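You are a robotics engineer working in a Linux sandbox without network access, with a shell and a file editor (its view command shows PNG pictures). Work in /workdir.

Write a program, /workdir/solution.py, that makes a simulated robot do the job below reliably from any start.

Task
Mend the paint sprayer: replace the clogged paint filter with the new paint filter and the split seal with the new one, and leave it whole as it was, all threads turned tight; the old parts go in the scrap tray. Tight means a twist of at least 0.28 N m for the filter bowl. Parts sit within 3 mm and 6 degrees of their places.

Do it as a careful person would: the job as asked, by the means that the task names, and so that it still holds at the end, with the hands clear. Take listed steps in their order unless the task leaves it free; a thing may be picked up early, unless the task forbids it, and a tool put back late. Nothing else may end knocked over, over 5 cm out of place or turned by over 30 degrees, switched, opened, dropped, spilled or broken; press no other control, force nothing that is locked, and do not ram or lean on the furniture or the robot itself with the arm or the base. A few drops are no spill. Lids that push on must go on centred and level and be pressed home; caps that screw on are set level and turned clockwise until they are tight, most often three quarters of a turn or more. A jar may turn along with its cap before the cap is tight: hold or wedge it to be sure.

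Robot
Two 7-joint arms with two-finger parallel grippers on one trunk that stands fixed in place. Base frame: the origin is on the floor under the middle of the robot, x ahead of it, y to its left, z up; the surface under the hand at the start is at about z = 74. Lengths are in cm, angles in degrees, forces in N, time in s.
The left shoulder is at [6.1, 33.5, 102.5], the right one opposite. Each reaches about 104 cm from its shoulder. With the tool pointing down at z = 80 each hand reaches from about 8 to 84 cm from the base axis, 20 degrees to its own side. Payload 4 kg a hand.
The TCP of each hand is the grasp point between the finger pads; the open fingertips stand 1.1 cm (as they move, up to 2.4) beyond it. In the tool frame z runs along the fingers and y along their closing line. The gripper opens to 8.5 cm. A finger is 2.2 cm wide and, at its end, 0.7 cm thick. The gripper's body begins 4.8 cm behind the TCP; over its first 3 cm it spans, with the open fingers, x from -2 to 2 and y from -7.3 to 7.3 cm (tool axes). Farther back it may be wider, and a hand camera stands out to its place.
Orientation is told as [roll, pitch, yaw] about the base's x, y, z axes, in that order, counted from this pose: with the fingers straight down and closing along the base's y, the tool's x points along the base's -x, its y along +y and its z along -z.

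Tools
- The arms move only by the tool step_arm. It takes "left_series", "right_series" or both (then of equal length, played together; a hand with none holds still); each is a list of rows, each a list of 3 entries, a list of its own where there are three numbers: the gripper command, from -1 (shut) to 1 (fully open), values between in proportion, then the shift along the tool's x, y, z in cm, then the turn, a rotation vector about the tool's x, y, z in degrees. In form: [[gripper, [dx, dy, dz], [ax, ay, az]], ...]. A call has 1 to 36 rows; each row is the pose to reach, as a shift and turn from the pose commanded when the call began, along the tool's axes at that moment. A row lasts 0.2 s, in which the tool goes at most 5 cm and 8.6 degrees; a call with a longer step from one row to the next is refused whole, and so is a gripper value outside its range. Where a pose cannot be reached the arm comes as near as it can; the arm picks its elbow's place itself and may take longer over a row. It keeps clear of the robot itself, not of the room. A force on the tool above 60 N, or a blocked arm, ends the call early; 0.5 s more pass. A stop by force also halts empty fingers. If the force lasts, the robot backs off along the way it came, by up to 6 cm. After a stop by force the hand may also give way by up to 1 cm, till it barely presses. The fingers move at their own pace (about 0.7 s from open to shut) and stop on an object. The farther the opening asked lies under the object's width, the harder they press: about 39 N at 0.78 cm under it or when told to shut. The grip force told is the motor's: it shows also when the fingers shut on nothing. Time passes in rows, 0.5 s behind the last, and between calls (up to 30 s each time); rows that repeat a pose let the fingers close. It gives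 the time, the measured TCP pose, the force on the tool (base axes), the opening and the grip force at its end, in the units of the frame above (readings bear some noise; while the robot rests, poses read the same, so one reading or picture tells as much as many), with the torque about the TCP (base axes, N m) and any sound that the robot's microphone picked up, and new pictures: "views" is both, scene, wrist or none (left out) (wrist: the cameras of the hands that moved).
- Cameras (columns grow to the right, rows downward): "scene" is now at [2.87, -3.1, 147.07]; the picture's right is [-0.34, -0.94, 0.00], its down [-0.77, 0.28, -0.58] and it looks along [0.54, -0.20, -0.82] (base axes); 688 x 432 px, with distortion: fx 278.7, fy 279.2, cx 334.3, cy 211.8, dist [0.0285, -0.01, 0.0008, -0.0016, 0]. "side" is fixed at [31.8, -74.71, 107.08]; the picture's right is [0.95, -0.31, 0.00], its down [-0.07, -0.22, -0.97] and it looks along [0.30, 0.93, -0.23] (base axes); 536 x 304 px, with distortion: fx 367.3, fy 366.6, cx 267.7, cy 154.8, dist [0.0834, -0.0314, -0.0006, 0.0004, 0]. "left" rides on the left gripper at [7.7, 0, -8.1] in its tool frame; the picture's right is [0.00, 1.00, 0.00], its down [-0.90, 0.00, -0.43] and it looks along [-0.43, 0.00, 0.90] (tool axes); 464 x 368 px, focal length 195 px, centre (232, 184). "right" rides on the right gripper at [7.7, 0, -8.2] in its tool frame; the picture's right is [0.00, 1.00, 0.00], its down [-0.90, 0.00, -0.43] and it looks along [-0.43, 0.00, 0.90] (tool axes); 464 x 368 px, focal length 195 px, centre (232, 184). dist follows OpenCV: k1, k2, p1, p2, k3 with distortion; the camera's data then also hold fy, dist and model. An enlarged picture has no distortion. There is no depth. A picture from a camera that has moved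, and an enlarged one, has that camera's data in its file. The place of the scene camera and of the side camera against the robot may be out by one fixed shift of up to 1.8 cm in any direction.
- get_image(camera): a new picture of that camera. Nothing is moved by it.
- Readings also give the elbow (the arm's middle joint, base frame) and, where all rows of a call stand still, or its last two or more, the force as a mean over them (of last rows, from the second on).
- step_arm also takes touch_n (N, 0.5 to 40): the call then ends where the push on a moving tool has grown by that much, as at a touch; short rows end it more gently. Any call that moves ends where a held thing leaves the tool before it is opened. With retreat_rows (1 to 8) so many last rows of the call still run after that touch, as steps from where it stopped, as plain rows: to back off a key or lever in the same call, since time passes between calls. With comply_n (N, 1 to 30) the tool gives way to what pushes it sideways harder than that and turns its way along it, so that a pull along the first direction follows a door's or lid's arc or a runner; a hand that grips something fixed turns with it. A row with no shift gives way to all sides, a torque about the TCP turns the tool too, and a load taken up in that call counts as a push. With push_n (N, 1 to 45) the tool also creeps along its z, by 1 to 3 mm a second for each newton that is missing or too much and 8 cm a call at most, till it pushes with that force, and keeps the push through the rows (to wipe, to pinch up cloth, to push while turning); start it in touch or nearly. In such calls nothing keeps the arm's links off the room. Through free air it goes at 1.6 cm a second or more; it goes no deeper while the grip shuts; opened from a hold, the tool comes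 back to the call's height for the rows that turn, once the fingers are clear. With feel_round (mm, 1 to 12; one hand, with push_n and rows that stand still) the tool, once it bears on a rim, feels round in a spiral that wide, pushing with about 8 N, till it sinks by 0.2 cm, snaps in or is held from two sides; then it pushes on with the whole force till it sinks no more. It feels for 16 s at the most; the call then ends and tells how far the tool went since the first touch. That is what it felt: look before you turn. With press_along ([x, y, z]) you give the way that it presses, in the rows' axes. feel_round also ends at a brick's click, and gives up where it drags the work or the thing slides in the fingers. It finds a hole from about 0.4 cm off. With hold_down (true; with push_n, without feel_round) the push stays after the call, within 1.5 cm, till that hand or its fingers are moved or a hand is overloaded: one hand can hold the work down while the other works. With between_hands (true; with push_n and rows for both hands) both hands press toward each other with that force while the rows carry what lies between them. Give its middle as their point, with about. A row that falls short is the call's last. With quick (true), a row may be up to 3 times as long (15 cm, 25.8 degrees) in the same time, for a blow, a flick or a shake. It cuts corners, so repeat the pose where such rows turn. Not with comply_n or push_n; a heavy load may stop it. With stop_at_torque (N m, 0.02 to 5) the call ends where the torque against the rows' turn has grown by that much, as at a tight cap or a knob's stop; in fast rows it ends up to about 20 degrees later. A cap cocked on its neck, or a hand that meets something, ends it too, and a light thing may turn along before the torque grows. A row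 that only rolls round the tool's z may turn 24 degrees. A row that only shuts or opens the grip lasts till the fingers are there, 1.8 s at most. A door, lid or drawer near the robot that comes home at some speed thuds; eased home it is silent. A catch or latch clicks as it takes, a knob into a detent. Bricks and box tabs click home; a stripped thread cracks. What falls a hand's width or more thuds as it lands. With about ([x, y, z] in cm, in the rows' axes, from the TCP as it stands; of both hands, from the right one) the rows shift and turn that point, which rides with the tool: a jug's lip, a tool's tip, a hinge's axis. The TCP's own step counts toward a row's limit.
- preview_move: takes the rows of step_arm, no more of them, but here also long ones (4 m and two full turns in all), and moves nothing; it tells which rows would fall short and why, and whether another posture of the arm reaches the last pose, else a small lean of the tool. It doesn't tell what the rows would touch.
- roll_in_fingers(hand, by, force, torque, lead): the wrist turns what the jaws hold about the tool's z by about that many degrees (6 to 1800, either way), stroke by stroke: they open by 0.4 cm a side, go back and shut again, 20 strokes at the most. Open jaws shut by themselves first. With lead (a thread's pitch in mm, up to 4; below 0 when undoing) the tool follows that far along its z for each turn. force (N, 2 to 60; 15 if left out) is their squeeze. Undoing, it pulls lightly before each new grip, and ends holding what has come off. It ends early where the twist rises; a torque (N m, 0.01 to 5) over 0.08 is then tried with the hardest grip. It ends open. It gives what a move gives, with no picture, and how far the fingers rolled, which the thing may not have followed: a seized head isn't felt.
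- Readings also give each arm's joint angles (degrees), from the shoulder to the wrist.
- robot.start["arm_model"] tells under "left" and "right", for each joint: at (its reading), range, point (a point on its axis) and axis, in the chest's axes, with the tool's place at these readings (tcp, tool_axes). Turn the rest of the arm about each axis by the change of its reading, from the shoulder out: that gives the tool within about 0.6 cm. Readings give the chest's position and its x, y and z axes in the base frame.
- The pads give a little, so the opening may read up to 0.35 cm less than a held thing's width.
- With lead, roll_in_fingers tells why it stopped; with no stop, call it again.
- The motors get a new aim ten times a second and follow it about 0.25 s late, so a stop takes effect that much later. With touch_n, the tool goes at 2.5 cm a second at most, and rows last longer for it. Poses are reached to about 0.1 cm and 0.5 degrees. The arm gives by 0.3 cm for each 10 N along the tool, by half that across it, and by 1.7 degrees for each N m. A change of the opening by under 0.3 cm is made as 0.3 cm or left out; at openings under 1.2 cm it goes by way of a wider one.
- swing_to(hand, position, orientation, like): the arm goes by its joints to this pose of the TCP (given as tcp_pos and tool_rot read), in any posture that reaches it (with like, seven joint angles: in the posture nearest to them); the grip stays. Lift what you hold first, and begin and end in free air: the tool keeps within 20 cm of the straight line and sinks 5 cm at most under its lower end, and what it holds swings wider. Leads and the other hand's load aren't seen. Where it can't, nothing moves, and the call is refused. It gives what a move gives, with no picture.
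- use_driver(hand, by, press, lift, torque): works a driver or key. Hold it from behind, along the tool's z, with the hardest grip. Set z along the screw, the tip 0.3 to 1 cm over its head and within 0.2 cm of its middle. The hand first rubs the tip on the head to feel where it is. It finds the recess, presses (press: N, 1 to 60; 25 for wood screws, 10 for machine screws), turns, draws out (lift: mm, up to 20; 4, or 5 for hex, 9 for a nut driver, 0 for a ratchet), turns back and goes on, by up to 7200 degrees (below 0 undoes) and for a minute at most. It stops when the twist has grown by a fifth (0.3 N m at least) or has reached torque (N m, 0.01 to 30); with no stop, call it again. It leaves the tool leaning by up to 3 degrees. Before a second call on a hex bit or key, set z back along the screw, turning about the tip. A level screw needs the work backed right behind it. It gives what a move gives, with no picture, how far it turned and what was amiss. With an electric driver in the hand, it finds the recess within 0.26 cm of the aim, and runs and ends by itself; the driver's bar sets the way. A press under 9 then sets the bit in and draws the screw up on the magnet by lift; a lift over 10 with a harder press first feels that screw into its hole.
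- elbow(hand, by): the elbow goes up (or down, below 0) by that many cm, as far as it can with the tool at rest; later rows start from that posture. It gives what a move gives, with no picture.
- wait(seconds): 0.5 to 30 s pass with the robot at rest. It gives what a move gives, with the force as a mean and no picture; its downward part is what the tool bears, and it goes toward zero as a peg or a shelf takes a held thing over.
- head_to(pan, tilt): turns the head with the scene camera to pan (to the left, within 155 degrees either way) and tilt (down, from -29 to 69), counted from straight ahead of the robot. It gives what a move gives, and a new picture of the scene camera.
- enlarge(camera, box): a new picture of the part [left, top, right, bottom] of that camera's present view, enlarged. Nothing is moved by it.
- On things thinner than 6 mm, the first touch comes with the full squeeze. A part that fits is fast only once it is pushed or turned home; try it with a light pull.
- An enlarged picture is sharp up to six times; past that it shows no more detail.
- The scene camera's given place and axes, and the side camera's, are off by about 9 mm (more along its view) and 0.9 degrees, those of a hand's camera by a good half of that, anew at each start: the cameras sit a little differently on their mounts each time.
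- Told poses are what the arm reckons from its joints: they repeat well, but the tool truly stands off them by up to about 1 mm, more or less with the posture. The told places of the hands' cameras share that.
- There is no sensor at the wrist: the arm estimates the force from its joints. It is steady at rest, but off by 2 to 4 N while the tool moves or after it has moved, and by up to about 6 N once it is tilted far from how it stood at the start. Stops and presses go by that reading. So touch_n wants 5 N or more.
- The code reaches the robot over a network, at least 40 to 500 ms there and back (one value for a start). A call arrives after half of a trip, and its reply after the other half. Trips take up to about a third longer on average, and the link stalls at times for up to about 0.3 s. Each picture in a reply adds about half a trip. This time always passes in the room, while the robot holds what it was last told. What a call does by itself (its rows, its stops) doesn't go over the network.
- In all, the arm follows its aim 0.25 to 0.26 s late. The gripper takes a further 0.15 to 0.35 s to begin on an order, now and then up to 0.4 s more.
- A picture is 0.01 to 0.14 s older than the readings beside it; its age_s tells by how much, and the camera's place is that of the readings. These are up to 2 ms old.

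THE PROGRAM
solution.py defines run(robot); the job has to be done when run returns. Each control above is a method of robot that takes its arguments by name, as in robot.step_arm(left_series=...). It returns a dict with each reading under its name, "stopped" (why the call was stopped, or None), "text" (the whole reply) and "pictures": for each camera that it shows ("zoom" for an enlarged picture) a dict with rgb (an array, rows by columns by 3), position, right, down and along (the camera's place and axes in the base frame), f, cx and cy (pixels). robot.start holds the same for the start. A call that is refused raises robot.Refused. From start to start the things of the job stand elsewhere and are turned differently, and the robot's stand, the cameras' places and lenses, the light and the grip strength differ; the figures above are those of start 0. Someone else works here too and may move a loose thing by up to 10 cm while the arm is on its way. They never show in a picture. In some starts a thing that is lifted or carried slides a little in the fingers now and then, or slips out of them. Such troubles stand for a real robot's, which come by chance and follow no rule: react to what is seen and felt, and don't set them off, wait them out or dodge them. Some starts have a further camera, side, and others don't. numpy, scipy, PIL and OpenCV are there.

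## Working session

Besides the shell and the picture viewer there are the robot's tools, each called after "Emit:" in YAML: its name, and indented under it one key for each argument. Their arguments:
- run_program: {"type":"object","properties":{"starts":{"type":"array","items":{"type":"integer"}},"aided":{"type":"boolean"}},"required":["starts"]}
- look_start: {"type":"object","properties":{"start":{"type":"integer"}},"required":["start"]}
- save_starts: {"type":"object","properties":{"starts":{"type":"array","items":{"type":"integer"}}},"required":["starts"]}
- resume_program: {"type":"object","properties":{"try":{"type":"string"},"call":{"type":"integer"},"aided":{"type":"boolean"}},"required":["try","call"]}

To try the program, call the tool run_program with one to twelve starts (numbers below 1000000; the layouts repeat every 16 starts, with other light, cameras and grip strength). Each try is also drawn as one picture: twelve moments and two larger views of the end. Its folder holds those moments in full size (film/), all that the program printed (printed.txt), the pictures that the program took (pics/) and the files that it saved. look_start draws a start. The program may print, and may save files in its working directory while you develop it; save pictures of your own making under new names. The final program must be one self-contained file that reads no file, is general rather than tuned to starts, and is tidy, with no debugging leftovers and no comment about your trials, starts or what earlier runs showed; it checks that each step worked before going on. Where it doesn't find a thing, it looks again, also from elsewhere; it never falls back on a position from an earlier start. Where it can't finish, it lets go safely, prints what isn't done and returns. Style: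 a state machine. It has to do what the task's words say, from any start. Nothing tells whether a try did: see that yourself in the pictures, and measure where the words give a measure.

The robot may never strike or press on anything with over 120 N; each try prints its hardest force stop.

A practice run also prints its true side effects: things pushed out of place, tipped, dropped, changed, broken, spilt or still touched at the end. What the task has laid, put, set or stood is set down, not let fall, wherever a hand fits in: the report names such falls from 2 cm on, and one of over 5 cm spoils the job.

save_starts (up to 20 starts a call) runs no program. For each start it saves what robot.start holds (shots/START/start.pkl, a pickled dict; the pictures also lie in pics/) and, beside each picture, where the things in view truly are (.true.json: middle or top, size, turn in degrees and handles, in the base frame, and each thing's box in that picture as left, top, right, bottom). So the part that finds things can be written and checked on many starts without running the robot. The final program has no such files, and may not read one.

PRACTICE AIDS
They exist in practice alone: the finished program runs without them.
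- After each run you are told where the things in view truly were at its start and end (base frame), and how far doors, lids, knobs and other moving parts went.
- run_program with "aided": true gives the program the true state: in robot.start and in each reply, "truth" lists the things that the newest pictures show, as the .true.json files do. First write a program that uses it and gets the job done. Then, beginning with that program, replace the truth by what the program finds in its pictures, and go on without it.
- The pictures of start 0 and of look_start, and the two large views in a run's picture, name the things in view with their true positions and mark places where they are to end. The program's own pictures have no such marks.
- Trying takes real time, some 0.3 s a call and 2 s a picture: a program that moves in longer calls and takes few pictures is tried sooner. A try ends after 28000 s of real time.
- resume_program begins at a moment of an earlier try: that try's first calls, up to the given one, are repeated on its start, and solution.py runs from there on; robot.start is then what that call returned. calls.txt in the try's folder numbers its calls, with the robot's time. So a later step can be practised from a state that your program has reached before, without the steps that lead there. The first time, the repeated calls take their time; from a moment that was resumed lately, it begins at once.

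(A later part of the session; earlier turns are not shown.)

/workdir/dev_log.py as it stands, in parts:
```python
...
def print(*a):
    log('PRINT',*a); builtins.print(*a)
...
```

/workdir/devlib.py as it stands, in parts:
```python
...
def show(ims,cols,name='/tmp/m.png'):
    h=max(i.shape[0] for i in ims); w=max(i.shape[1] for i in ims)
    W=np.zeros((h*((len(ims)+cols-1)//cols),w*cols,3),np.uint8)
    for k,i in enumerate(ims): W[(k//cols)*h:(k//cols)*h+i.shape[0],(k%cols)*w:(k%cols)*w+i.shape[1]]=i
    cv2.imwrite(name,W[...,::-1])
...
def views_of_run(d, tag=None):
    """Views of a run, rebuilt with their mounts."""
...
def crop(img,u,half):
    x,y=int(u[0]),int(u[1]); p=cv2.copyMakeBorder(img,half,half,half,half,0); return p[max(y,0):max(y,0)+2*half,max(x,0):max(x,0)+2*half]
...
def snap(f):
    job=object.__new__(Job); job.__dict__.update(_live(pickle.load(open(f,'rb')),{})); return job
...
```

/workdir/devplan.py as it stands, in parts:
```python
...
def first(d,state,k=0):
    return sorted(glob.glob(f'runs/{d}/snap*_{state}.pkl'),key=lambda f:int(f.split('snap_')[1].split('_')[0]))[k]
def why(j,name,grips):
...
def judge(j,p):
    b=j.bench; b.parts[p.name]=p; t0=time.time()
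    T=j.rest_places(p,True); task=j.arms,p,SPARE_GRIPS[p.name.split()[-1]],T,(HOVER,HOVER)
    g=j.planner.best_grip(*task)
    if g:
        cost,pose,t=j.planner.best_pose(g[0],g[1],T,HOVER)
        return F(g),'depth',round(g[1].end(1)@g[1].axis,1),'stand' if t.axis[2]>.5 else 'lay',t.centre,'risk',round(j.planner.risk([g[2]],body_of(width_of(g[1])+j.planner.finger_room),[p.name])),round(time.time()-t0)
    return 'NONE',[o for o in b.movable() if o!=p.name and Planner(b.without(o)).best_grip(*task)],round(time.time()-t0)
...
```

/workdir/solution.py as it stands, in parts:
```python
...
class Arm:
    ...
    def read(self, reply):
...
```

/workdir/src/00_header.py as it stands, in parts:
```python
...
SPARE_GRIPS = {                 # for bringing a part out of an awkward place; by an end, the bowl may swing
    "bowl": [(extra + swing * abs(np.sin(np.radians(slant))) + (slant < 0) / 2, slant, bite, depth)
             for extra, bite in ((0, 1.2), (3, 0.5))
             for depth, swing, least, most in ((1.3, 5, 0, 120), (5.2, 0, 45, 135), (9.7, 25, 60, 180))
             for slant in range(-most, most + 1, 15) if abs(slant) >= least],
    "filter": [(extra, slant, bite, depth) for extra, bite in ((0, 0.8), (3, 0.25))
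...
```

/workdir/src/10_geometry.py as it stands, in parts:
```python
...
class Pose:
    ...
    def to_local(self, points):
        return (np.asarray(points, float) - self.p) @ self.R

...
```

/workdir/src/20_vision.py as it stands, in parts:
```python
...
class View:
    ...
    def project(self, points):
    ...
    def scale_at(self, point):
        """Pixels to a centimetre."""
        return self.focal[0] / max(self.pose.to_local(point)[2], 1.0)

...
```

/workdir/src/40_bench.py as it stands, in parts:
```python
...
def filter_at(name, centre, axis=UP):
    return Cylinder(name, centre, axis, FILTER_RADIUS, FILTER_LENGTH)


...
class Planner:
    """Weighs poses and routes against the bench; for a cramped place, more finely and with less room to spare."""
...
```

Emit:
run_program:
  starts: [930,932,933,936,938,943]
  aided: true

```text
start 930: the program ran to its end; ended at 791 s after 270 calls; force stops 0; side effects: none; picture: runs/080_start930/film.png
truly, at the start (base frame, cm): new seal middle [66.5, -2.5, 76.6], turned 180.0 degrees; new paint filter middle [75.7, -11.0, 77.6], turned -57.0 degrees; filter bowl middle [59.0, 10.0, 84.6], turned -90.0 degrees; scrap tray top [71.1, 11.4, 74.4], turned 90.0 degrees; countertop sample middle [55.0, 44.5, 74.9], turned 3.0 degrees; door sample middle [70.0, 44.5, 74.9], turned -4.0 degrees; brown mailer right inner wall middle [59.0, 54.8, 74.1], turned to 0.0 degrees (shut 90.0, open 0.0)
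truly, at the end (base frame, cm): new seal middle [59.0, 10.0, 81.0], turned 178.0 degrees; new paint filter middle [59.0, 10.0, 84.4], turned -84.0 degrees; filter bowl middle [59.0, 10.0, 84.6], turned -102.0 degrees; clogged paint filter middle [67.7, 10.8, 75.6], turned -15.0 degrees; split seal middle [73.9, 10.3, 74.6], turned 0.0 degrees; scrap tray top [71.1, 11.4, 74.4], turned 90.0 degrees; tub of joint compound middle [52.0, -52.0, 93.5], turned -76.0 degrees; cup of water middle [51.0, -72.0, 93.5], turned -86.0 degrees; countertop sample middle [55.0, 44.5, 74.9], turned 3.0 degrees; compound mixer paddle middle [75.7, -57.0, 126.9], turned to -0.0 degrees (shut 0.0, open 360.0); brown mailer right front ear middle [49.8, 62.7, 74.1], turned to -0.0 degrees (shut 90.0, open 0.0); brown mailer right inner wall middle [59.0, 54.8, 74.1], turned to 0.0 degrees (shut 90.0, open 0.0); brown mailer right wall top middle [59.0, 58.3, 74.1], turned to 0.0 degrees (shut 90.0, open 0.0); brown mailer right outer wall middle [59.0, 61.9, 74.1], turned to 0.0 degrees (shut 90.0, open 0.0)
truly, parts that move: brown mailer right inner wall turns from 90 (shut) to 0 (open) degrees: 0 at the start, 0 to 0 on the way, 0 at the end; compound mixer paddle turns from 0 (shut) to 360 (open) degrees: -0 at the start, -0 to -0 on the way, -0 at the end; brown mailer right front ear turns from 90 (shut) to 0 (open) degrees: -0 at the start, -0 to -0 on the way, -0 at the end; brown mailer right wall top turns from 90 (shut) to 0 (open) degrees: 0 at the start, 0 to 0 on the way, 0 at the end; brown mailer right outer wall turns from 90 (shut) to 0 (open) degrees: 0 at the start, 0 to 0 on the way, 0 at the end; brown mailer right back ear turns from 90 (shut) to 0 (open) degrees: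 0 at the start, 0 to 0 on the way, 0 at the end; brown mailer right lid wing turns from 90 (shut) to 0 (open) degrees: 0 at the start, 0 to 0 on the way, 0 at the end
fit_filter: dev drop
The sprayer is mended.

start 932: the program ran to its end; ended at 676 s after 281 calls; force stops 0; side effects: none; picture: runs/080_start932/film.png
truly, at the start (base frame, cm): new seal middle [66.5, -7.5, 76.6], turned -180.0 degrees; new paint filter middle [72.0, 1.2, 75.2], turned 1.0 degrees; filter bowl middle [59.0, 5.0, 84.6], turned -90.0 degrees; scrap tray top [52.1, -17.1, 74.4], turned -82.0 degrees; scrap tray middle [52.1, -17.1, 75.5], turned -82.0 degrees; tub of joint compound middle [52.0, -57.0, 93.5], turned -76.0 degrees
truly, at the end (base frame, cm): new seal middle [59.0, 5.0, 81.0], turned 165.0 degrees; new paint filter middle [64.2, 11.8, 75.8], turned 101.0 degrees; filter bowl middle [66.9, 7.6, 79.4], turned 138.0 degrees; clogged paint filter middle [53.2, -18.7, 75.6], turned -172.0 degrees; split seal middle [49.0, -17.7, 74.6], turned -120.0 degrees; scrap tray top [52.1, -17.1, 74.4], turned -82.0 degrees; tub of joint compound middle [52.0, -57.0, 93.5], turned -76.0 degrees; cup of water middle [51.0, -77.0, 93.5], turned -86.0 degrees; countertop sample middle [55.0, 39.5, 74.9], turned 3.0 degrees; brown mailer right front ear middle [49.7, 57.8, 74.1], turned to -0.0 degrees (shut 90.0, open 0.0); compound mixer paddle middle [75.8, -62.0, 126.9], turned to -0.0 degrees (shut 0.0, open 360.0); brown mailer right inner wall middle [59.0, 49.8, 74.1], turned to 0.0 degrees (shut 90.0, open 0.0); brown mailer right wall top middle [59.0, 53.3, 74.1], turned to 0.0 degrees (shut 90.0, open 0.0); brown mailer right outer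 wall middle [59.0, 56.9, 74.1], turned to 0.0 degrees (shut 90.0, open 0.0); brown mailer front wall middle [49.6, 70.0, 74.1], turned to 0.0 degrees (shut 90.0, open 0.0)
truly, parts that move: compound mixer paddle turns from 0 (shut) to 360 (open) degrees: -0 at the start, -0 to -0 on the way, -0 at the end; brown mailer right front ear turns from 90 (shut) to 0 (open) degrees: -0 at the start, -0 to -0 on the way, -0 at the end; brown mailer right inner wall turns from 90 (shut) to 0 (open) degrees: 0 at the start, 0 to 0 on the way, 0 at the end; brown mailer right wall top turns from 90 (shut) to 0 (open) degrees: 0 at the start, 0 to 0 on the way, 0 at the end; brown mailer right outer wall turns from 90 (shut) to 0 (open) degrees: 0 at the start, 0 to 0 on the way, 0 at the end; brown mailer front wall turns from 90 (shut) to 0 (open) degrees: 0 at the start, 0 to 0 on the way, 0 at the end; brown mailer right back ear turns from 90 (shut) to 0 (open) degrees: 0 at the start, 0 to 0 on the way, 0 at the end; brown mailer right lid wing turns from 90 (shut) to 0 (open) degrees: 0 at the start, 0 to 0 on the way, 0 at the end
fit_filter: dev drop
fit_filter: no hand fits round the new filter
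bring_out: no hand fits round the new filter
The new filter does not show anywhere.
Not done: the new filter is not fitted; the bowl is not on; the bowl is not tight.

start 933: the program ran to its end; ended at 849 s after 308 calls; force stops 0; side effects: none; picture: runs/080_start933/film.png
truly, at the start (base frame, cm): new seal middle [66.5, -12.5, 76.6], turned 180.0 degrees; new paint filter middle [51.5, 1.6, 77.6], turned -99.0 degrees; filter bowl middle [59.0, 0.0, 84.6], turned -90.0 degrees; scrap tray top [53.1, -11.7, 74.4], turned -98.0 degrees; scrap tray middle [53.1, -11.7, 75.5], turned -98.0 degrees; countertop sample middle [55.0, 34.5, 74.9], turned 3.0 degrees
truly, at the end (base frame, cm): new seal middle [59.0, 0.0, 81.0], turned -149.0 degrees; new paint filter middle [59.0, 0.0, 84.4], turned 35.0 degrees; filter bowl middle [59.0, 0.0, 84.6], turned -100.0 degrees; clogged paint filter middle [54.4, -13.3, 75.6], turned 82.0 degrees; split seal middle [53.4, -8.8, 74.6], turned -105.0 degrees; scrap tray top [53.1, -11.7, 74.4], turned -98.0 degrees; tub of joint compound middle [52.0, -62.0, 93.5], turned -76.0 degrees; brown mailer right front ear middle [49.8, 52.7, 74.1], turned to -0.0 degrees (shut 90.0, open 0.0); countertop sample middle [55.0, 34.5, 74.9], turned 3.0 degrees; brown mailer right inner wall middle [59.0, 44.8, 74.1], turned to 0.0 degrees (shut 90.0, open 0.0); brown mailer right wall top middle [59.0, 48.3, 74.1], turned to 0.0 degrees (shut 90.0, open 0.0); brown mailer right outer wall middle [59.0, 51.9, 74.1], turned to 0.0 degrees (shut 90.0, open 0.0); cup of water middle [51.0, -82.0, 93.5], turned -86.0 degrees; brown mailer front wall middle [49.7, 65.0, 74.1], turned to 0.0 degrees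 (shut 90.0, open 0.0); compound mixer paddle middle [75.7, -67.0, 126.9], turned to -0.0 degrees (shut 0.0, open 360.0); brown mailer middle [59.0, 65.0, 74.1], turned -90.0 degrees
truly, parts that move: compound mixer paddle turns from 0 (shut) to 360 (open) degrees: -0 at the start, -0 to -0 on the way, -0 at the end; brown mailer right front ear turns from 90 (shut) to 0 (open) degrees: -0 at the start, -0 to -0 on the way, -0 at the end; brown mailer right inner wall turns from 90 (shut) to 0 (open) degrees: 0 at the start, 0 to 0 on the way, 0 at the end; brown mailer right wall top turns from 90 (shut) to 0 (open) degrees: 0 at the start, 0 to 0 on the way, 0 at the end; brown mailer right outer wall turns from 90 (shut) to 0 (open) degrees: 0 at the start, 0 to 0 on the way, 0 at the end; brown mailer front wall turns from 90 (shut) to 0 (open) degrees: 0 at the start, 0 to 0 on the way, 0 at the end; brown mailer right back ear turns from 90 (shut) to 0 (open) degrees: 0 at the start, 0 to 0 on the way, 0 at the end; brown mailer right lid wing turns from 90 (shut) to 0 (open) degrees: 0 at the start, 0 to 0 on the way, 0 at the end
fit_filter: dev drop
The sprayer is mended.

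start 936: the program ran to its end; ended at 714 s after 242 calls; force stops 0; side effects: none; picture: runs/080_start936/film.png
truly, at the start (base frame, cm): new seal middle [66.5, -7.5, 76.6], turned 180.0 degrees; new paint filter middle [75.9, -10.2, 78.8], turned -151.0 degrees; filter bowl middle [59.0, 5.0, 84.6], turned -90.0 degrees; scrap tray top [53.9, -11.3, 74.4], turned -109.0 degrees; scrap tray middle [53.9, -11.3, 75.5], turned -109.0 degrees; tub of joint compound middle [52.0, -57.0, 93.5], turned -76.0 degrees
truly, at the end (base frame, cm): new seal middle [59.0, 4.9, 81.0], turned -167.0 degrees; new paint filter middle [59.0, 5.0, 84.4], turned -146.0 degrees; filter bowl middle [59.0, 5.0, 84.6], turned -101.0 degrees; clogged paint filter middle [51.5, -12.4, 75.6], turned -18.0 degrees; split seal middle [56.6, -12.3, 74.6], turned -29.0 degrees; scrap tray top [54.0, -11.3, 74.4], turned -109.0 degrees; tub of joint compound middle [52.0, -57.0, 93.5], turned -76.0 degrees; cup of water middle [51.0, -77.0, 93.5], turned -86.0 degrees; countertop sample middle [55.0, 39.5, 74.9], turned 3.0 degrees; brown mailer right front ear middle [49.8, 57.7, 74.1], turned to -0.0 degrees (shut 90.0, open 0.0); compound mixer paddle middle [75.7, -62.0, 126.9], turned to -0.0 degrees (shut 0.0, open 360.0); brown mailer right inner wall middle [59.0, 49.8, 74.1], turned to 0.0 degrees (shut 90.0, open 0.0); brown mailer right wall top middle [59.0, 53.3, 74.1], turned to 0.0 degrees (shut 90.0, open 0.0); brown mailer right outer wall middle [59.0, 56.9, 74.1], turned to 0.0 degrees (shut 90.0, open 0.0); brown mailer front wall middle [49.7, 70.0, 74.1], turned to 0.0 degrees (shut 90.0, open 0.0)
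truly, parts that move: compound mixer paddle turns from 0 (shut) to 360 (open) degrees: -0 at the start, -0 to -0 on the way, -0 at the end; brown mailer right front ear turns from 90 (shut) to 0 (open) degrees: -0 at the start, -0 to -0 on the way, -0 at the end; brown mailer right inner wall turns from 90 (shut) to 0 (open) degrees: 0 at the start, 0 to 0 on the way, 0 at the end; brown mailer right wall top turns from 90 (shut) to 0 (open) degrees: 0 at the start, 0 to 0 on the way, 0 at the end; brown mailer right outer wall turns from 90 (shut) to 0 (open) degrees: 0 at the start, 0 to 0 on the way, 0 at the end; brown mailer front wall turns from 90 (shut) to 0 (open) degrees: 0 at the start, 0 to 0 on the way, 0 at the end; brown mailer right back ear turns from 90 (shut) to 0 (open) degrees: 0 at the start, 0 to 0 on the way, 0 at the end; brown mailer right lid wing turns from 90 (shut) to 0 (open) degrees: 0 at the start, 0 to 0 on the way, 0 at the end
fit_filter: dev drop
The sprayer is mended.

start 938: the program ran to its end; ended at 1002 s after 358 calls; force stops 0; side effects: none; picture: runs/080_start938/film.png
truly, at the start (base frame, cm): new seal middle [66.5, -7.5, 76.6], turned -180.0 degrees; new paint filter middle [75.4, 2.0, 77.6], turned 89.0 degrees; filter bowl middle [59.0, 5.0, 84.6], turned -90.0 degrees; scrap tray top [51.6, -17.0, 74.4], turned -93.0 degrees; scrap tray middle [51.6, -17.0, 75.5], turned -93.0 degrees; tub of joint compound middle [52.0, -57.0, 93.5], turned -76.0 degrees
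truly, at the end (base frame, cm): new seal middle [59.0, 5.0, 81.0], turned -174.0 degrees; new paint filter middle [59.0, 5.0, 84.4], turned -70.0 degrees; filter bowl middle [59.0, 5.0, 84.6], turned -116.0 degrees; clogged paint filter middle [52.8, -18.8, 75.6], turned -3.0 degrees; split seal middle [48.5, -17.0, 74.6], turned -90.0 degrees; scrap tray top [51.6, -17.0, 74.4], turned -93.0 degrees; tub of joint compound middle [52.0, -57.0, 93.5], turned -76.0 degrees; cup of water middle [51.0, -77.0, 93.5], turned -86.0 degrees; countertop sample middle [55.0, 39.5, 74.9], turned 3.0 degrees; brown mailer right front ear middle [49.7, 57.8, 74.1], turned to -0.0 degrees (shut 90.0, open 0.0); brown mailer right inner wall middle [59.0, 49.8, 74.1], turned to 0.0 degrees (shut 90.0, open 0.0); brown mailer right wall top middle [59.0, 53.3, 74.1], turned to 0.0 degrees (shut 90.0, open 0.0); brown mailer right outer wall middle [59.0, 56.9, 74.1], turned to 0.0 degrees (shut 90.0, open 0.0); brown mailer front wall middle [49.6, 70.0, 74.1], turned to 0.0 degrees (shut 90.0, open 0.0)
truly, parts that move: brown mailer right front ear turns from 90 (shut) to 0 (open) degrees: -0 at the start, -0 to -0 on the way, -0 at the end; brown mailer right inner wall turns from 90 (shut) to 0 (open) degrees: 0 at the start, 0 to 0 on the way, 0 at the end; brown mailer right wall top turns from 90 (shut) to 0 (open) degrees: 0 at the start, 0 to 0 on the way, 0 at the end; brown mailer right outer wall turns from 90 (shut) to 0 (open) degrees: 0 at the start, 0 to 0 on the way, 0 at the end; brown mailer front wall turns from 90 (shut) to 0 (open) degrees: 0 at the start, 0 to 0 on the way, 0 at the end; brown mailer right back ear turns from 90 (shut) to 0 (open) degrees: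 0 at the start, 0 to 0 on the way, 0 at the end
fit_filter: dev drop
fit_filter: no hand fits round the new filter
fit_filter: the new filter is not where it was
fit_filter: no hand fits round the new filter
The sprayer is mended.

start 943: the program ran to its end; ended at 739 s after 257 calls; force stops 0; side effects: none; picture: runs/080_start943/film.png
truly, at the start (base frame, cm): new seal middle [66.5, -7.5, 76.6], turned 180.0 degrees; new paint filter middle [72.9, -15.9, 77.6], turned 67.0 degrees; filter bowl middle [59.0, 5.0, 84.6], turned -90.0 degrees; scrap tray top [54.8, -17.9, 74.4], turned -101.0 degrees
truly, at the end (base frame, cm): new seal middle [59.0, 5.0, 81.0], turned -165.0 degrees; new paint filter middle [59.0, 5.0, 84.4], turned 94.0 degrees; filter bowl middle [59.0, 5.0, 84.6], turned -71.0 degrees; clogged paint filter middle [56.2, -19.9, 75.6], turned -11.0 degrees; split seal middle [51.7, -17.5, 74.6], turned -83.0 degrees; scrap tray top [54.8, -18.0, 74.4], turned -101.0 degrees; tub of joint compound middle [52.0, -57.0, 93.5], turned -76.0 degrees; cup of water middle [51.0, -77.0, 93.5], turned -86.0 degrees; countertop sample middle [55.0, 39.5, 74.9], turned 3.0 degrees; brown mailer right front ear middle [49.8, 57.7, 74.1], turned to -0.0 degrees (shut 90.0, open 0.0); compound mixer paddle middle [75.7, -62.0, 126.9], turned to -0.0 degrees (shut 0.0, open 360.0); brown mailer right inner wall middle [59.0, 49.8, 74.1], turned to 0.0 degrees (shut 90.0, open 0.0); brown mailer right wall top middle [59.0, 53.3, 74.1], turned to 0.0 degrees (shut 90.0, open 0.0); brown mailer right outer wall middle [59.0, 56.9, 74.1], turned to 0.0 degrees (shut 90.0, open 0.0); brown mailer front wall middle [49.7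, 70.0, 74.1], turned to 0.0 degrees (shut 90.0, open 0.0)
truly, parts that move: compound mixer paddle turns from 0 (shut) to 360 (open) degrees: -0 at the start, -0 to -0 on the way, -0 at the end; brown mailer right front ear turns from 90 (shut) to 0 (open) degrees: -0 at the start, -0 to -0 on the way, -0 at the end; brown mailer right inner wall turns from 90 (shut) to 0 (open) degrees: 0 at the start, 0 to 0 on the way, 0 at the end; brown mailer right wall top turns from 90 (shut) to 0 (open) degrees: 0 at the start, 0 to 0 on the way, 0 at the end; brown mailer right outer wall turns from 90 (shut) to 0 (open) degrees: 0 at the start, 0 to 0 on the way, 0 at the end; brown mailer front wall turns from 90 (shut) to 0 (open) degrees: 0 at the start, 0 to 0 on the way, 0 at the end; brown mailer right back ear turns from 90 (shut) to 0 (open) degrees: 0 at the start, 0 to 0 on the way, 0 at the end
fit_filter: dev drop
The sprayer is mended.
```

```bash
cd /workdir && grep -n "HOVER bowl" runs/080_start932/log.txt | cut -c1-120; awk '/DROPPED/{p=1} p' runs/080_start932/log.txt | cut -c1-200 | grep -v "STATE decide\|see old\|see bowl\|see new seal\|places" | head -40; cat > t67.py <<'E'
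from devlib import *
V=[v for v in views_of_run('runs/080_start932') if 'locate' in v.r['tag'] and v.r['n']>175]
P=np.array([64.2,11.8,75.8]); ims=[]
for v in [V[0],V[1],V[-4],V[-3],V[-2],V[-1]]:
    u=v.project(P[None])[0]; s=v.scale_at(P)
    ims.append(cv2.resize(crop(v.rgb,u,int(10*s)),(330,330),interpolation=cv2.INTER_CUBIC))
show(ims,3)
E
python t67.py
```

```text
20:[ 70  261.6  10.7] HOVER bowl [66.99  7.55 79.4 ] [0. 0. 1.] lean [0. 0.] hd 150 posture [ 6.3 73.4  1.9 10.5] risk 0
[175  432.5  21.3] DROPPED new filter 0.85 [60.77  5.39 93.95]
[175  432.5  21.3] PRINT fit_filter: dev drop
[175  432.5  21.3] STATE recover
[179  440.4  21.3] STATE find_part
[181  443.9  22.8] see new filter [64.54 12.04 75.37] [ 0.99 -0.06 -0.09] 0.9 4 truth ([64.2, 11.8, 75.8], 80)
[183  447.2  24.5] see new filter [64.64 11.86 75.11] [ 0.99 -0.06 -0.11] 0.87 4 truth ([64.2, 11.8, 75.8], 80)
[183  447.2  24.5] LOCATED new filter True [64.6  11.86 75.18] [ 1.   -0.06  0.  ] truth ([64.2, 11.8, 75.8], 80)
[183  447.2  24.5] STATE look_over
[186  454.4  26.0] STATE find_part
[191  469.4  38.1] LOCATED bowl True [66.96  7.78 79.4 ] [0. 0. 1.] truth ([66.9, 7.6, 79.4], 0)
[191  469.4  38.1] STATE find_part
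[201  490.3  41.0] LOCATED new seal True [58.95  5.05 81.07] [-0.04  0.    1.  ] truth ([59.0, 5.0, 81.0], 0)
[201  490.3  41.0] STATE fit_filter
[201  490.3  41.2] PRINT fit_filter: no hand fits round the new filter
[201  490.3  41.2] STATE bring_out
[211  510.9  70.5] PRINT bring_out: no hand fits round the new filter
[211  510.9  70.5] STATE recover
[214  544.2  70.5] STATE find_part
[216  547.6  72.0] see new filter [64.19 11.88 76.48] [ 0.98 -0.06 -0.21] 0.96 4 truth ([64.2, 11.8, 75.8], 80)
[218  551.4  73.1] see new filter [64.19 11.73 76.17] [ 0.98 -0.07 -0.17] 0.55 2 truth ([64.2, 11.8, 75.8], 80)
[220  554.7  73.8] see new filter [64.16 11.8  76.03] [ 0.94 -0.14 -0.32] 0.32 2 truth ([64.2, 11.8, 75.8], 80)
[223  562.7  74.5] see new filter [59.12  5.19 84.5 ] [ 0. -0.  1.] 0.23 2 truth ([64.2, 11.8, 75.8], 80)
[225  565.6  75.3] see new filter [59.27  4.68 84.24] [ 0.   -0.04  1.  ] 0.57 2 truth ([64.2, 11.8, 75.8], 80)
[227  568.5  76.4] see new filter [59.15  4.66 84.34] [ 0.01 -0.07  1.  ] 0.19 3 truth ([64.2, 11.8, 75.8], 80)
[229  572.5  77.4] see new filter [61.97  8.72 78.33] [0.01 0.12 0.99] 0.18 3 truth ([64.2, 11.8, 75.8], 80)
[231  575.9  78.7] see new filter [58.38  4.49 84.13] [-0.16 -0.06  0.99] 1.0 4 truth ([64.2, 11.8, 75.8], 80)
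[233  579.4  79.9] see new filter [58.98  5.17 84.55] [-0.03  0.01  1.  ] 0.18 3 truth ([64.2, 11.8, 75.8], 80)
[235  583.4  80.9] see new filter [61.97  8.84 78.72] [-0.  0.  1.] 0.22 3 truth ([64.2, 11.8, 75.8], 80)
[237  586.5  81.3] see new filter [59.38  5.17 84.6 ] [0.12 0.16 0.98] 0.51 1 truth ([64.2, 11.8, 75.8], 80)
[240  592.7  82.8] see new filter [58.98  5.23 84.53] [ 0.   -0.01  1.  ] 0.62 4 truth ([64.2, 11.8, 75.8], 80)
[242  596.2  83.7] see new filter [58.99  5.14 84.52] [-0.03 -0.02  1.  ] 0.19 2 truth ([64.2, 11.8, 75.8], 80)
[244  599.6  84.6] see new filter [58.93  5.02 84.57] [0.01 0.02 1.  ] 0.23 3 truth ([64.2, 11.8, 75.8], 80)
[246  603.5  85.4] see new filter [62.02 10.33 78.15] [0.02 0.12 0.99] 0.47 2 truth ([64.2, 11.8, 75.8], 80)
[261  632.2  86.7] leaning [64.32 11.87 75.72] [ 0.99 -0.12 -0.02] 0.27 truth ([64.2, 11.8, 75.8], 80)
[261  632.2  86.7] LOCATED new filter False   truth ([64.2, 11.8, 75.8], 80)
[261  632.2  86.7] PRINT The new filter does not show anywhere.
[261  632.2  86.7] STATE look_over
[263  635.4  88.0] STATE find_part
[268  650.1  99.3] LOCATED bowl True [66.92  7.74 79.4 ] [0. 0. 1.] truth ([66.9, 7.6, 79.4], 0)
[268  650.1  99.3] STATE find_part
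```

View /tmp/m.png

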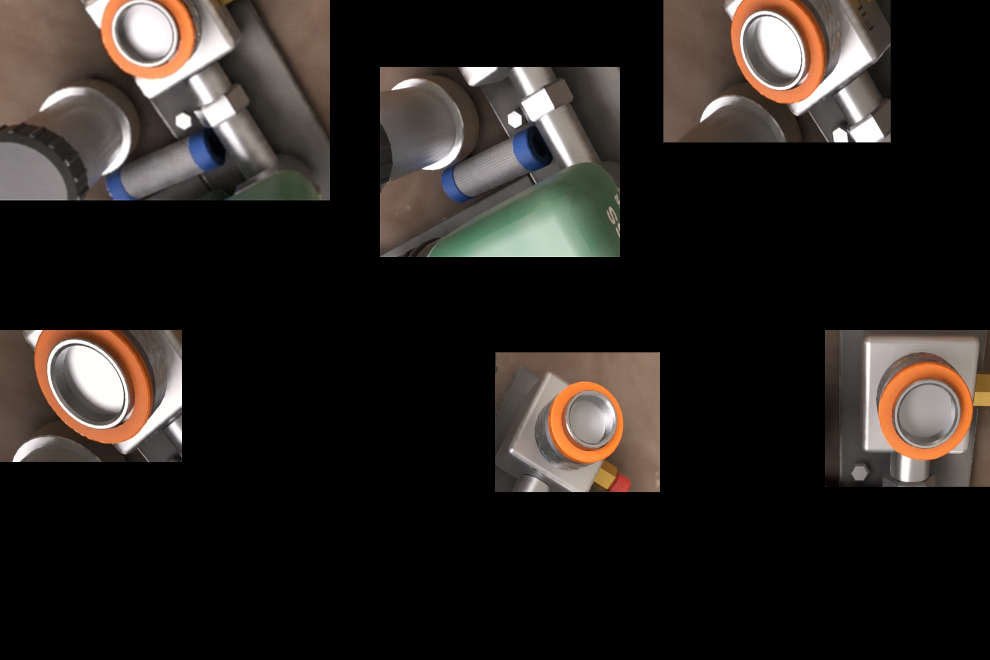

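```bash
cd /workdir && cat > t68.py <<'E'
from devplan import *
j=snap(first('080_start932','bring_out'))
b=j.bench
print(b.sprayer.to_local(np.array([64.2,11.8,75.8])))
for p in (filter_at('new filter',[64.2,11.8,75.8],[-.98,.07,.17]),):
    print(judge(j,p))
    del b.parts['bowl']
    print(judge(j,p))
    j.planner=Planner(b,True)
    why(j,'new filter',SPARE_GRIPS['filter'])
E
python t68.py 2>&1 | cut -c1-200 | sort -t'(' -k2 -r | head -14
```

```text
   [30, 0.25, 3.6] 15 [(-2.0, 'gearbox', 'left'), (-2.07, 'gearbox', 'left'), (-2.52, 'gearbox', 'right')]
   [-30, 0.25, 3.6] 14 [(-2.0, 'gearbox', 'left'), (-2.07, 'gearbox', 'left'), (-2.52, 'gearbox', 'right')]
   [30, 0.8, 3.6] 15 [(-1.97, 'gearbox', 'left'), (-2.13, 'gearbox', 'left'), (-2.56, 'gearbox', 'right')]
   [-30, 0.8, 3.6] 14 [(-1.97, 'gearbox', 'left'), (-2.13, 'gearbox', 'left'), (-2.48, 'gearbox', 'right')]
   [30, 0.8, 1.3] 15 [(-1.97, 'gearbox', 'left'), (-1.98, 'gearbox', 'left'), (-2.23, 'gearbox', 'right')]
   [-30, 0.8, 1.3] 14 [(-1.97, 'gearbox', 'left'), (-1.98, 'gearbox', 'left'), (-2.23, 'gearbox', 'right')]
   [45, 0.25, 3.6] 24 [(-1.82, 'gearbox', 'left'), (-1.86, 'manifold', 'left'), (-1.87, 'manifold', 'left')]
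   [-45, 0.25, 3.6] 24 [(-1.82, 'gearbox', 'left'), (-1.86, 'manifold', 'left'), (-1.87, 'manifold', 'left')]
   [45, 0.8, 1.3] 25 [(-1.79, 'manifold', 'left'), (-1.85, 'manifold', 'left'), (-1.85, 'manifold', 'left')]
   [-45, 0.8, 1.3] 24 [(-1.79, 'manifold', 'left'), (-1.85, 'manifold', 'left'), (-1.85, 'manifold', 'left')]
   [60, 0.8, 3.6] 26 [(-1.77, 'manifold', 'left'), (-1.8, 'manifold', 'left'), (-1.81, 'manifold', 'left')]
   [-60, 0.8, 3.6] 26 [(-1.77, 'manifold', 'left'), (-1.8, 'manifold', 'left'), (-1.81, 'manifold', 'left')]
   [30, 0.25, 1.3] 15 [(-1.71, 'manifold', 'left'), (-1.8, 'gearbox', 'left'), (-2.04, 'pump', 'right')]
   [-30, 0.25, 1.3] 14 [(-1.71, 'manifold', 'left'), (-1.8, 'gearbox', 'left'), (-2.04, 'pump', 'right')]
```

```bash
cd /workdir && python final.py && cp solution.py final_081.py && wc -l solution.py && python -c "import ast;ast.parse(open('solution.py').read())" && grep -n -i -E "open\(|pickle|imwrite|truth|harness|debug|start [0-9]|trial" solution.py | head -20
```

```text
2349 lines
2349 solution.py
```

```bash
cd /workdir && sed -n 1,120p solution.py && tail -n 150 solution.py
```

```text
"""Mends the paint sprayer: a new filter and a new seal go under the filter bowl.

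The job is a state machine (class Job). Things are found by their colour and measured by
fitting their outlines to the pictures of the hand cameras, whose mounts are calibrated first.
Grips and routes are chosen against a model of the bench. Lengths are in cm, angles in degrees.
"""
import collections
import copy
import functools
import itertools

import cv2
import numpy as np
from scipy.optimize import least_squares
from scipy.spatial.transform import Rotation

UP = np.array([0.0, 0.0, 1.0])
FINGERS_DOWN = np.diag([-1.0, 1.0, -1.0])
BENCH_Z = 74.0
TALLEST = 17.5                  # over the bench, nothing of the job stands higher in its place
UNKNOWN_HEIGHT = 28.0           # beside the job's things, others may stand this high
FARTHEST = 100.0                # from the robot's axis, nothing of the job stands farther
REST_PLACE, REST_HEADING = np.array([43.0, 46.0, 111.0]), 85.0       # of the left hand; the right one mirrors it
REST_JOINTS = [-19.0, 10.0, 0.0, 83.0, 0.0, 87.0, 114.0]
MOUNT_SPREAD = np.array([0.5, 0.5, 0.8, 0.6, 0.6, 0.6])

# The sprayer, from the foot of its neck: x toward the motor's end, y toward the gearbox.
SPRAYER_BOXES = {
    "plate": ((-4.0, -3.7, 0.0), (4.0, 18.7, 0.8)),
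    "motor plate": ((4.0, 7.4, 0.0), (19.2, 18.7, 0.8)),
    "manifold": ((-2.6, -2.6, 0.8), (2.6, 2.6, 4.6)),
    "outlet": ((-6.0, -0.9, 1.7), (-2.6, 0.9, 3.5)),
    "pipe": ((-1.3, 2.6, 0.8), (1.3, 10.5, 4.0)),
    "pump": ((-2.4, 10.5, 0.8), (2.4, 15.5, 7.0)),
    "gearbox": ((-3.0, 8.5, 6.7), (6.2, 18.0, 12.3)),
    "pedestal": ((3.0, 8.6, 0.8), (6.3, 17.5, 7.0)),
    "motor foot": ((6.2, 9.7, 0.8), (16.6, 16.4, 4.5)),
}
MOTOR = ((11.9, 13.05, 7.7), (1, 0, 0), 4.75, 11.4)                   # middle, axis, radius, length
GEARBOX_ROUNDING, GEARBOX_TOP = 1.3, 12.3
NECK_STEPS = ((2.1, 4.6, 6.2), (1.8, 6.2, 6.8), (1.45, 6.8, 7.7))     # radius, foot, top
NECK_TOP_RIMS = ((1.44, 7.66), (1.31, 7.68), (1.23, 7.54))            # radius, height
NECK_SIDE_RIMS = ((2.03, 6.17), (1.79, 6.76), (1.45, 6.8))
NECK_SEAT = 6.8                 # the seal and the filter stand at this height
NECK_TOP = 7.7
BOWL_HOME = 5.2                 # the height of the tight bowl's lower edge
THREAD_LENGTH = 0.8
THREAD_PITCH_MM = 2
THREAD_DEGREES = 1440
TIGHT_TORQUE, LEAST_TORQUE = 0.5, 0.38          # N m; the second is for a weak grip

# The block on whose peg the new seal waits, from the peg's foot: x toward its empty socket.
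BLOCK_BOX = ((-3.0, -3.0, 0.0), (10.0, 3.0, 1.2))
PEG_RADIUS, PEG_SHOULDER = 1.75, 2.4
SOCKET_AT, SOCKET_RADIUS, SOCKET_TOP = 6.75, 1.7, 2.5

TRAY_HALF, TRAY_WALL, TRAY_HEIGHT, TRAY_FLOOR = 6.5, 0.5, 3.0, 0.4
TRAY_BOX = ((-TRAY_HALF, -TRAY_HALF, 0.0), (TRAY_HALF, TRAY_HALF, TRAY_HEIGHT))

FILTER_RADIUS, FILTER_LENGTH, FILTER_CAP, FILTER_BEVEL = 1.18, 7.2, 1.1, 0.1
MESH_RADIUS, FILTER_BORE = 1.1, 0.67
SEAL_RADIUS, SEAL_THICKNESS, SEAL_OUTLINE = 2.06, 0.48, 0.4
BOWL_LENGTH, CAP_RADIUS, CAP_LENGTH, TUBE_RADIUS, COLLAR_RADIUS = 10.8, 2.49, 1.8, 2.25, 2.7
BOWL_LYING = 2.6                # the height of its middle when it lies
BOWL_STEPS = ((2.5, 0.15, 1.8), (2.25, 1.8, 8.7), (2.7, 8.7, 10.8))   # radius, from and to depth under the top
CAP_RIMS = ((2.2, 0.0), (2.5, 0.3), (2.5, 1.8))                       # radius, depth under the top
COLLAR_RIMS = ((2.25, 8.6), (2.7, 8.77), (2.7, 10.8))
MOUTH_RIMS = ((2.7, 0.0), (2.15, 0.0))                                # of the bowl when it is upside down

WRIST_JOINT = ((0, 0, -31.0), (0, 0, 1), 7.5, 6.0)                    # middle, axis, radius, length
FULL_OPENING = 8.5
PAD_HALF_WIDTH = 1.1
FINGER_ROOM, TIGHT_ROOM = 1.6, 0.8              # the fingers open this much wider than a part
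SQUEEZE = 0.9                   # and are told to shut this much narrower
HOVER = 4.5                     # from this far above its place a part is looked at
BOWL_RISE = 9.5                 # lifted by this much, the bowl is clear of the filter
SEAL_RELEASE = 1.05             # over the bench, a seal's middle is brought this low before the fingers feel on
FIT_NUDGES = ((0, 0), (0, 0), (1, 0), (-1, 0), (0, 1), (0, -1))

# The ways to grip each part: (cost, slant, distance from the fingertips, and perhaps depth under its top).
SEAL_GRIPS = [(0, 0, 0.6), (0.6, 12, 0.55), (1, -12, 0.55), (2, 22, 0.5), (2.5, -22, 0.5), (30, 0, 0.1)]
GRIPS = {
    "bowl": [(0, 0, 1.4)],
    "old seal": SEAL_GRIPS,
    "new seal": SEAL_GRIPS,
    "new filter": [(0, 0, 1.2), (0.3, 12, 1.2), (0.8, -15, 1.2), (2, -30, 1.2), (4, -45, 1.0), (5, -45, 0.35),
                   (8, 45, 0.35)],
    "old filter": [(0, 45, 0.35), (0.5, -45, 0.35), (0, 0, 1.2), (0.5, 20, 1.2), (0.5, -20, 1.2), (1, 0, 0.9),
                   (0, 90, 0.8), (0, -90, 0.8), (1, 70, 0.5), (1, -70, 0.5), (3, 90, 0.25), (3, -90, 0.25)],
}
TIPPING_GRIPS = [(0, 45, 1.2, 5.2), (0.5, -45, 1.2, 5.2)]     # for standing up a bowl that lies
LENGTHWISE = 360                # in place of a slant: the fingers close along the part's axis
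SPARE_GRIPS = {                 # for bringing a part out of an awkward place; by an end, the bowl may swing
    "bowl": [(extra + swing * abs(np.sin(np.radians(slant))) + (slant < 0) / 2, slant, bite, depth)
             for extra, bite in ((0, 1.2), (3, 0.5))
             for depth, swing, least, most in ((1.3, 5, 0, 120), (5.2, 0, 45, 135), (9.7, 25, 60, 180))
             for slant in range(-most, most + 1, 15) if abs(slant) >= least],
    "filter": [(extra, slant, bite, depth) for extra, bite in ((0, 0.8), (3, 0.25))
               for slant in range(-90, 91, 15) for depth in (1.3, FILTER_LENGTH / 2)]
              + [(extra + 5 * abs(aside), LENGTHWISE, bite, aside)
                 for extra, bite in ((4, 0.8), (7, 0.25)) for aside in (-0.3, 0, 0.3)],
    "seal": [(abs(slant) / 10, slant, 0.1) for slant in (0, 12, -12)] + SEAL_GRIPS,
}
AWKWARD_COST = 100.0            # a part whose usual grips cost more than this is brought out first
OLD_PARTS = ("old filter", "old seal")
STEP_TRIES = 5                  # a state is entered this often at most, but for these:
MORE_TRIES = {"decide": 150, "recover": 20, "look_over": 20, "find_part": 70, "bring_out": 12}

HUES = {                        # from, to (degrees), least saturation, least brightness
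    "red": (335, 370, 0.33, 35),
    "green": (105, 180, 0.13, 25),
    "blue": (203, 245, 0.40, 30),
}
LEAST_STEP = {"orange": 0.015, "red": 0.015, "green": 0.008, "blue": 0.015, "pale": 0.05, "dark": 0.05, "colour": 0.04}
LEAST_CONTRAST = {"orange": 0.035, "pale": 0.15, "dark": 0.15}
PART_LAYERS = {"new seal": "orange", "old seal": "dark", "new filter": "blue", "old filter": "pale", "bowl": "colour"}


class Setback(Exception):
    """A step did not work out; it may be tried again."""
            if len(views) < 4 or worst > 0.2:
                arm.mount = np.zeros(6)
                raise Setback(f"the views of the {arm.side} camera do not agree")
            arm.mount, centre = refine_mount(views, arm.mount, centre)
            self.ring = at_height(centre, self.ring[2])
        return "chart"

    def chart(self):
        """Measures where everything stands."""
        bench = self.bench
        block = first_found(lambda view: find_block(view, self.ring), self.views(self.ring, 11.0))
        between = at_height(self.gearbox + 6.0 * unit(self.ring - self.gearbox), BENCH_Z + 12.0)
        sprayer = first_found(find_sprayer, self.views(between, 13.0, 4))
        if sprayer is None or block is None:
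            raise Setback("the sprayer or the seal's block does not show")
        bench.sprayer, bench.block = sprayer, block
        bench.parts = {name: bench.home(name) for name in ("bowl", *OLD_PARTS)}
        bench.parts["new seal"] = seal_at("new seal", self.ring)
        bench.clear_ground()
        bench.claim(np.concatenate([solid.surface(20.0) for solid in bench.solids(["bench"])]))
        self.locate_tray(self.rough_tray)
        bench.front = bench.ground[:, 0].min()
        self.early_views = list(itertools.islice(self.overviews(), 4))
        spot = first_found(lambda view: self.see(view, spot_new_filter(view, view.aim, view.span)), self.early_views)
        bench.doubt("new filter")
        if spot is not None:
            bench.doubt("new filter", spot.centre)
            bench.claim(ball(spot.centre, 2.0))
        self.charted = True
        return "decide"

    # -- the steps

    def take_off_bowl(self):
        bench = self.bench
        targets = self.rest_places(bench.parts["bowl"])
        raised = bench.parts["bowl"].centre[2] - bench.home("bowl").centre[2]
        arm, load = self.reach_for("bowl", targets, (BOWL_RISE, HOVER))
        self.tight = False
        self.unscrew(arm, max(raised - 0.2, 0) / THREAD_LENGTH * THREAD_DEGREES)
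        arm.load = load
        self.lift(arm, BOWL_RISE - 1.0)
        self.put_aside(arm, targets)
        return "decide"

    def unscrew(self, arm, undone):
        """Undoes the bowl, already undone by so many degrees, till it follows a light pull."""
        may_be_free = undone > THREAD_DEGREES / 2
        for _ in range(8):
            if may_be_free:
                arm.set_opening(2 * CAP_RADIUS - SQUEEZE)
                pose = arm.pose
                if not arm.feel(UP * 1.2, 12.0, 0.15):
                    return
                arm.go([pose])
            rolled, stop = arm.roll_part(-max(THREAD_DEGREES + 40 - undone, 120))
            undone += rolled
            may_be_free = undone > THREAD_DEGREES or bool(stop)
        arm.set_opening(FULL_OPENING)
        raise Setback("the bowl does not come off its thread")

    def scrap_filter(self):
        return self.scrap("old filter")

    def scrap_seal(self):
        return self.scrap("old seal")

    def scrap(self, name):
        arm = self.take(name, self.tray_places(name))
        pose = self.hover_over(arm, self.tray_places(name))
        tray, share = fit_level_box(arm.look(), "red", self.bench.tray, TRAY_BOX, 0.2, (0.8, 0.4, 0.2))
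        if share < 0.68 or flat_distance(tray.p, self.bench.tray.p) > 0.8:
            self.locate_tray(self.bench.tray)
            pose = self.hover_over(arm, self.tray_places(name))
        self.lower(arm, pose, 2.5)
        self.release(arm)
        self.handled = None
        self.locate_tray(self.bench.tray)
        return "decide"

    def tray_places(self, name):
        """(cost, target) for an old part in the tray: the filter lies along a wall if a hand can lay it so."""
        tray, places = self.bench.tray, []
        for side in range(0, 360, 90):
            frame = Pose(tray.p + UP * TRAY_FLOOR, tray.R @ turn(UP * side))
            if name == "old filter":
                places += [(0, filter_at(name, frame.to_world([-1.6, y, FILTER_RADIUS]), frame.R[:, 0]))
                           for y in (-1.3, 1.3)]
                places.append((25, filter_at(name, frame.to_world([2.0, 2.0, FILTER_LENGTH / 2]))))
            else:
                places += [(0, seal_at(name, frame.to_world([3.0, y, SEAL_RELEASE - TRAY_FLOOR]))) for y in (-1, 0, 1)]
        others = [part for part in self.bench.parts.values() if part.name != name]
        gaps = [min(other.distance(target.surface(1.0)).min() for other in others) for _, target in places]
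        return [(cost + 2 * max(2.0 - gap, 0), target) for (cost, target), gap in zip(places, gaps) if gap > 0.4]

    def fit_seal(self):
        return self.fit_new("new seal", 0.09)

    def fit_filter(self):
        return self.fit_new("new filter", 0.16)

    def fit_new(self, name, tolerance):
        bench = self.bench
        arm = self.take(name, [(0, bench.home(name))])
        self.fit(arm, HOVER, tolerance)
        self.release(arm)
        self.confirm(arm, name)
        if name in bench.parts and bench.at_home(bench.parts[name]):
            bench.parts[name] = bench.home(name)
        return "decide"

    def put_on_bowl(self):
        arm = self.take("bowl", [(0, self.bench.home("bowl", self.bench.neck(THREAD_LENGTH)))], BOWL_RISE)
        self.fit(arm, BOWL_RISE, 0.2)
        self.bench.parts["bowl"], arm.load = arm.load.carried(arm.pose), None
        return self.screw_down(arm)

    def tighten_bowl(self):
        arm, _ = self.reach_for("bowl", [(0, self.bench.home("bowl"))])
        return self.screw_down(arm)

    def screw_down(self, arm):
        """Turns the bowl till it bears the torque without turning, and looks whether it has come down to its place."""
        bench, turned, held = self.bench, 0.0, False
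        while not held and turned < 2 * THREAD_DEGREES:
            rolled, stop = arm.roll_part(1800, torque=TIGHT_TORQUE if turned < 1.3 * THREAD_DEGREES else LEAST_TORQUE)
            turned += max(rolled, 100)
            held = "twist" in stop and rolled < 15
        bench.parts["bowl"] = bench.home("bowl")
        arm.set_opening(FULL_OPENING)
        arm.shift(UP * HOVER, 1.0)
        self.confirm(arm, "bowl")
        if "bowl" in bench.parts and not bench.at_home(bench.parts["bowl"]):
            print("The bowl has not come down on its thread.")
            return "take_off_bowl"
        self.tight = held
        return "decide"

    def inspect(self):
        """A last look into the tray; then the hands go to rest."""
        self.locate_tray(self.bench.tray)
        if self.bench.missing:
            return "decide"
        for arm in self.arms:
            self.park(arm)
        return "end"


def run(robot):
    Job(robot).run()
```

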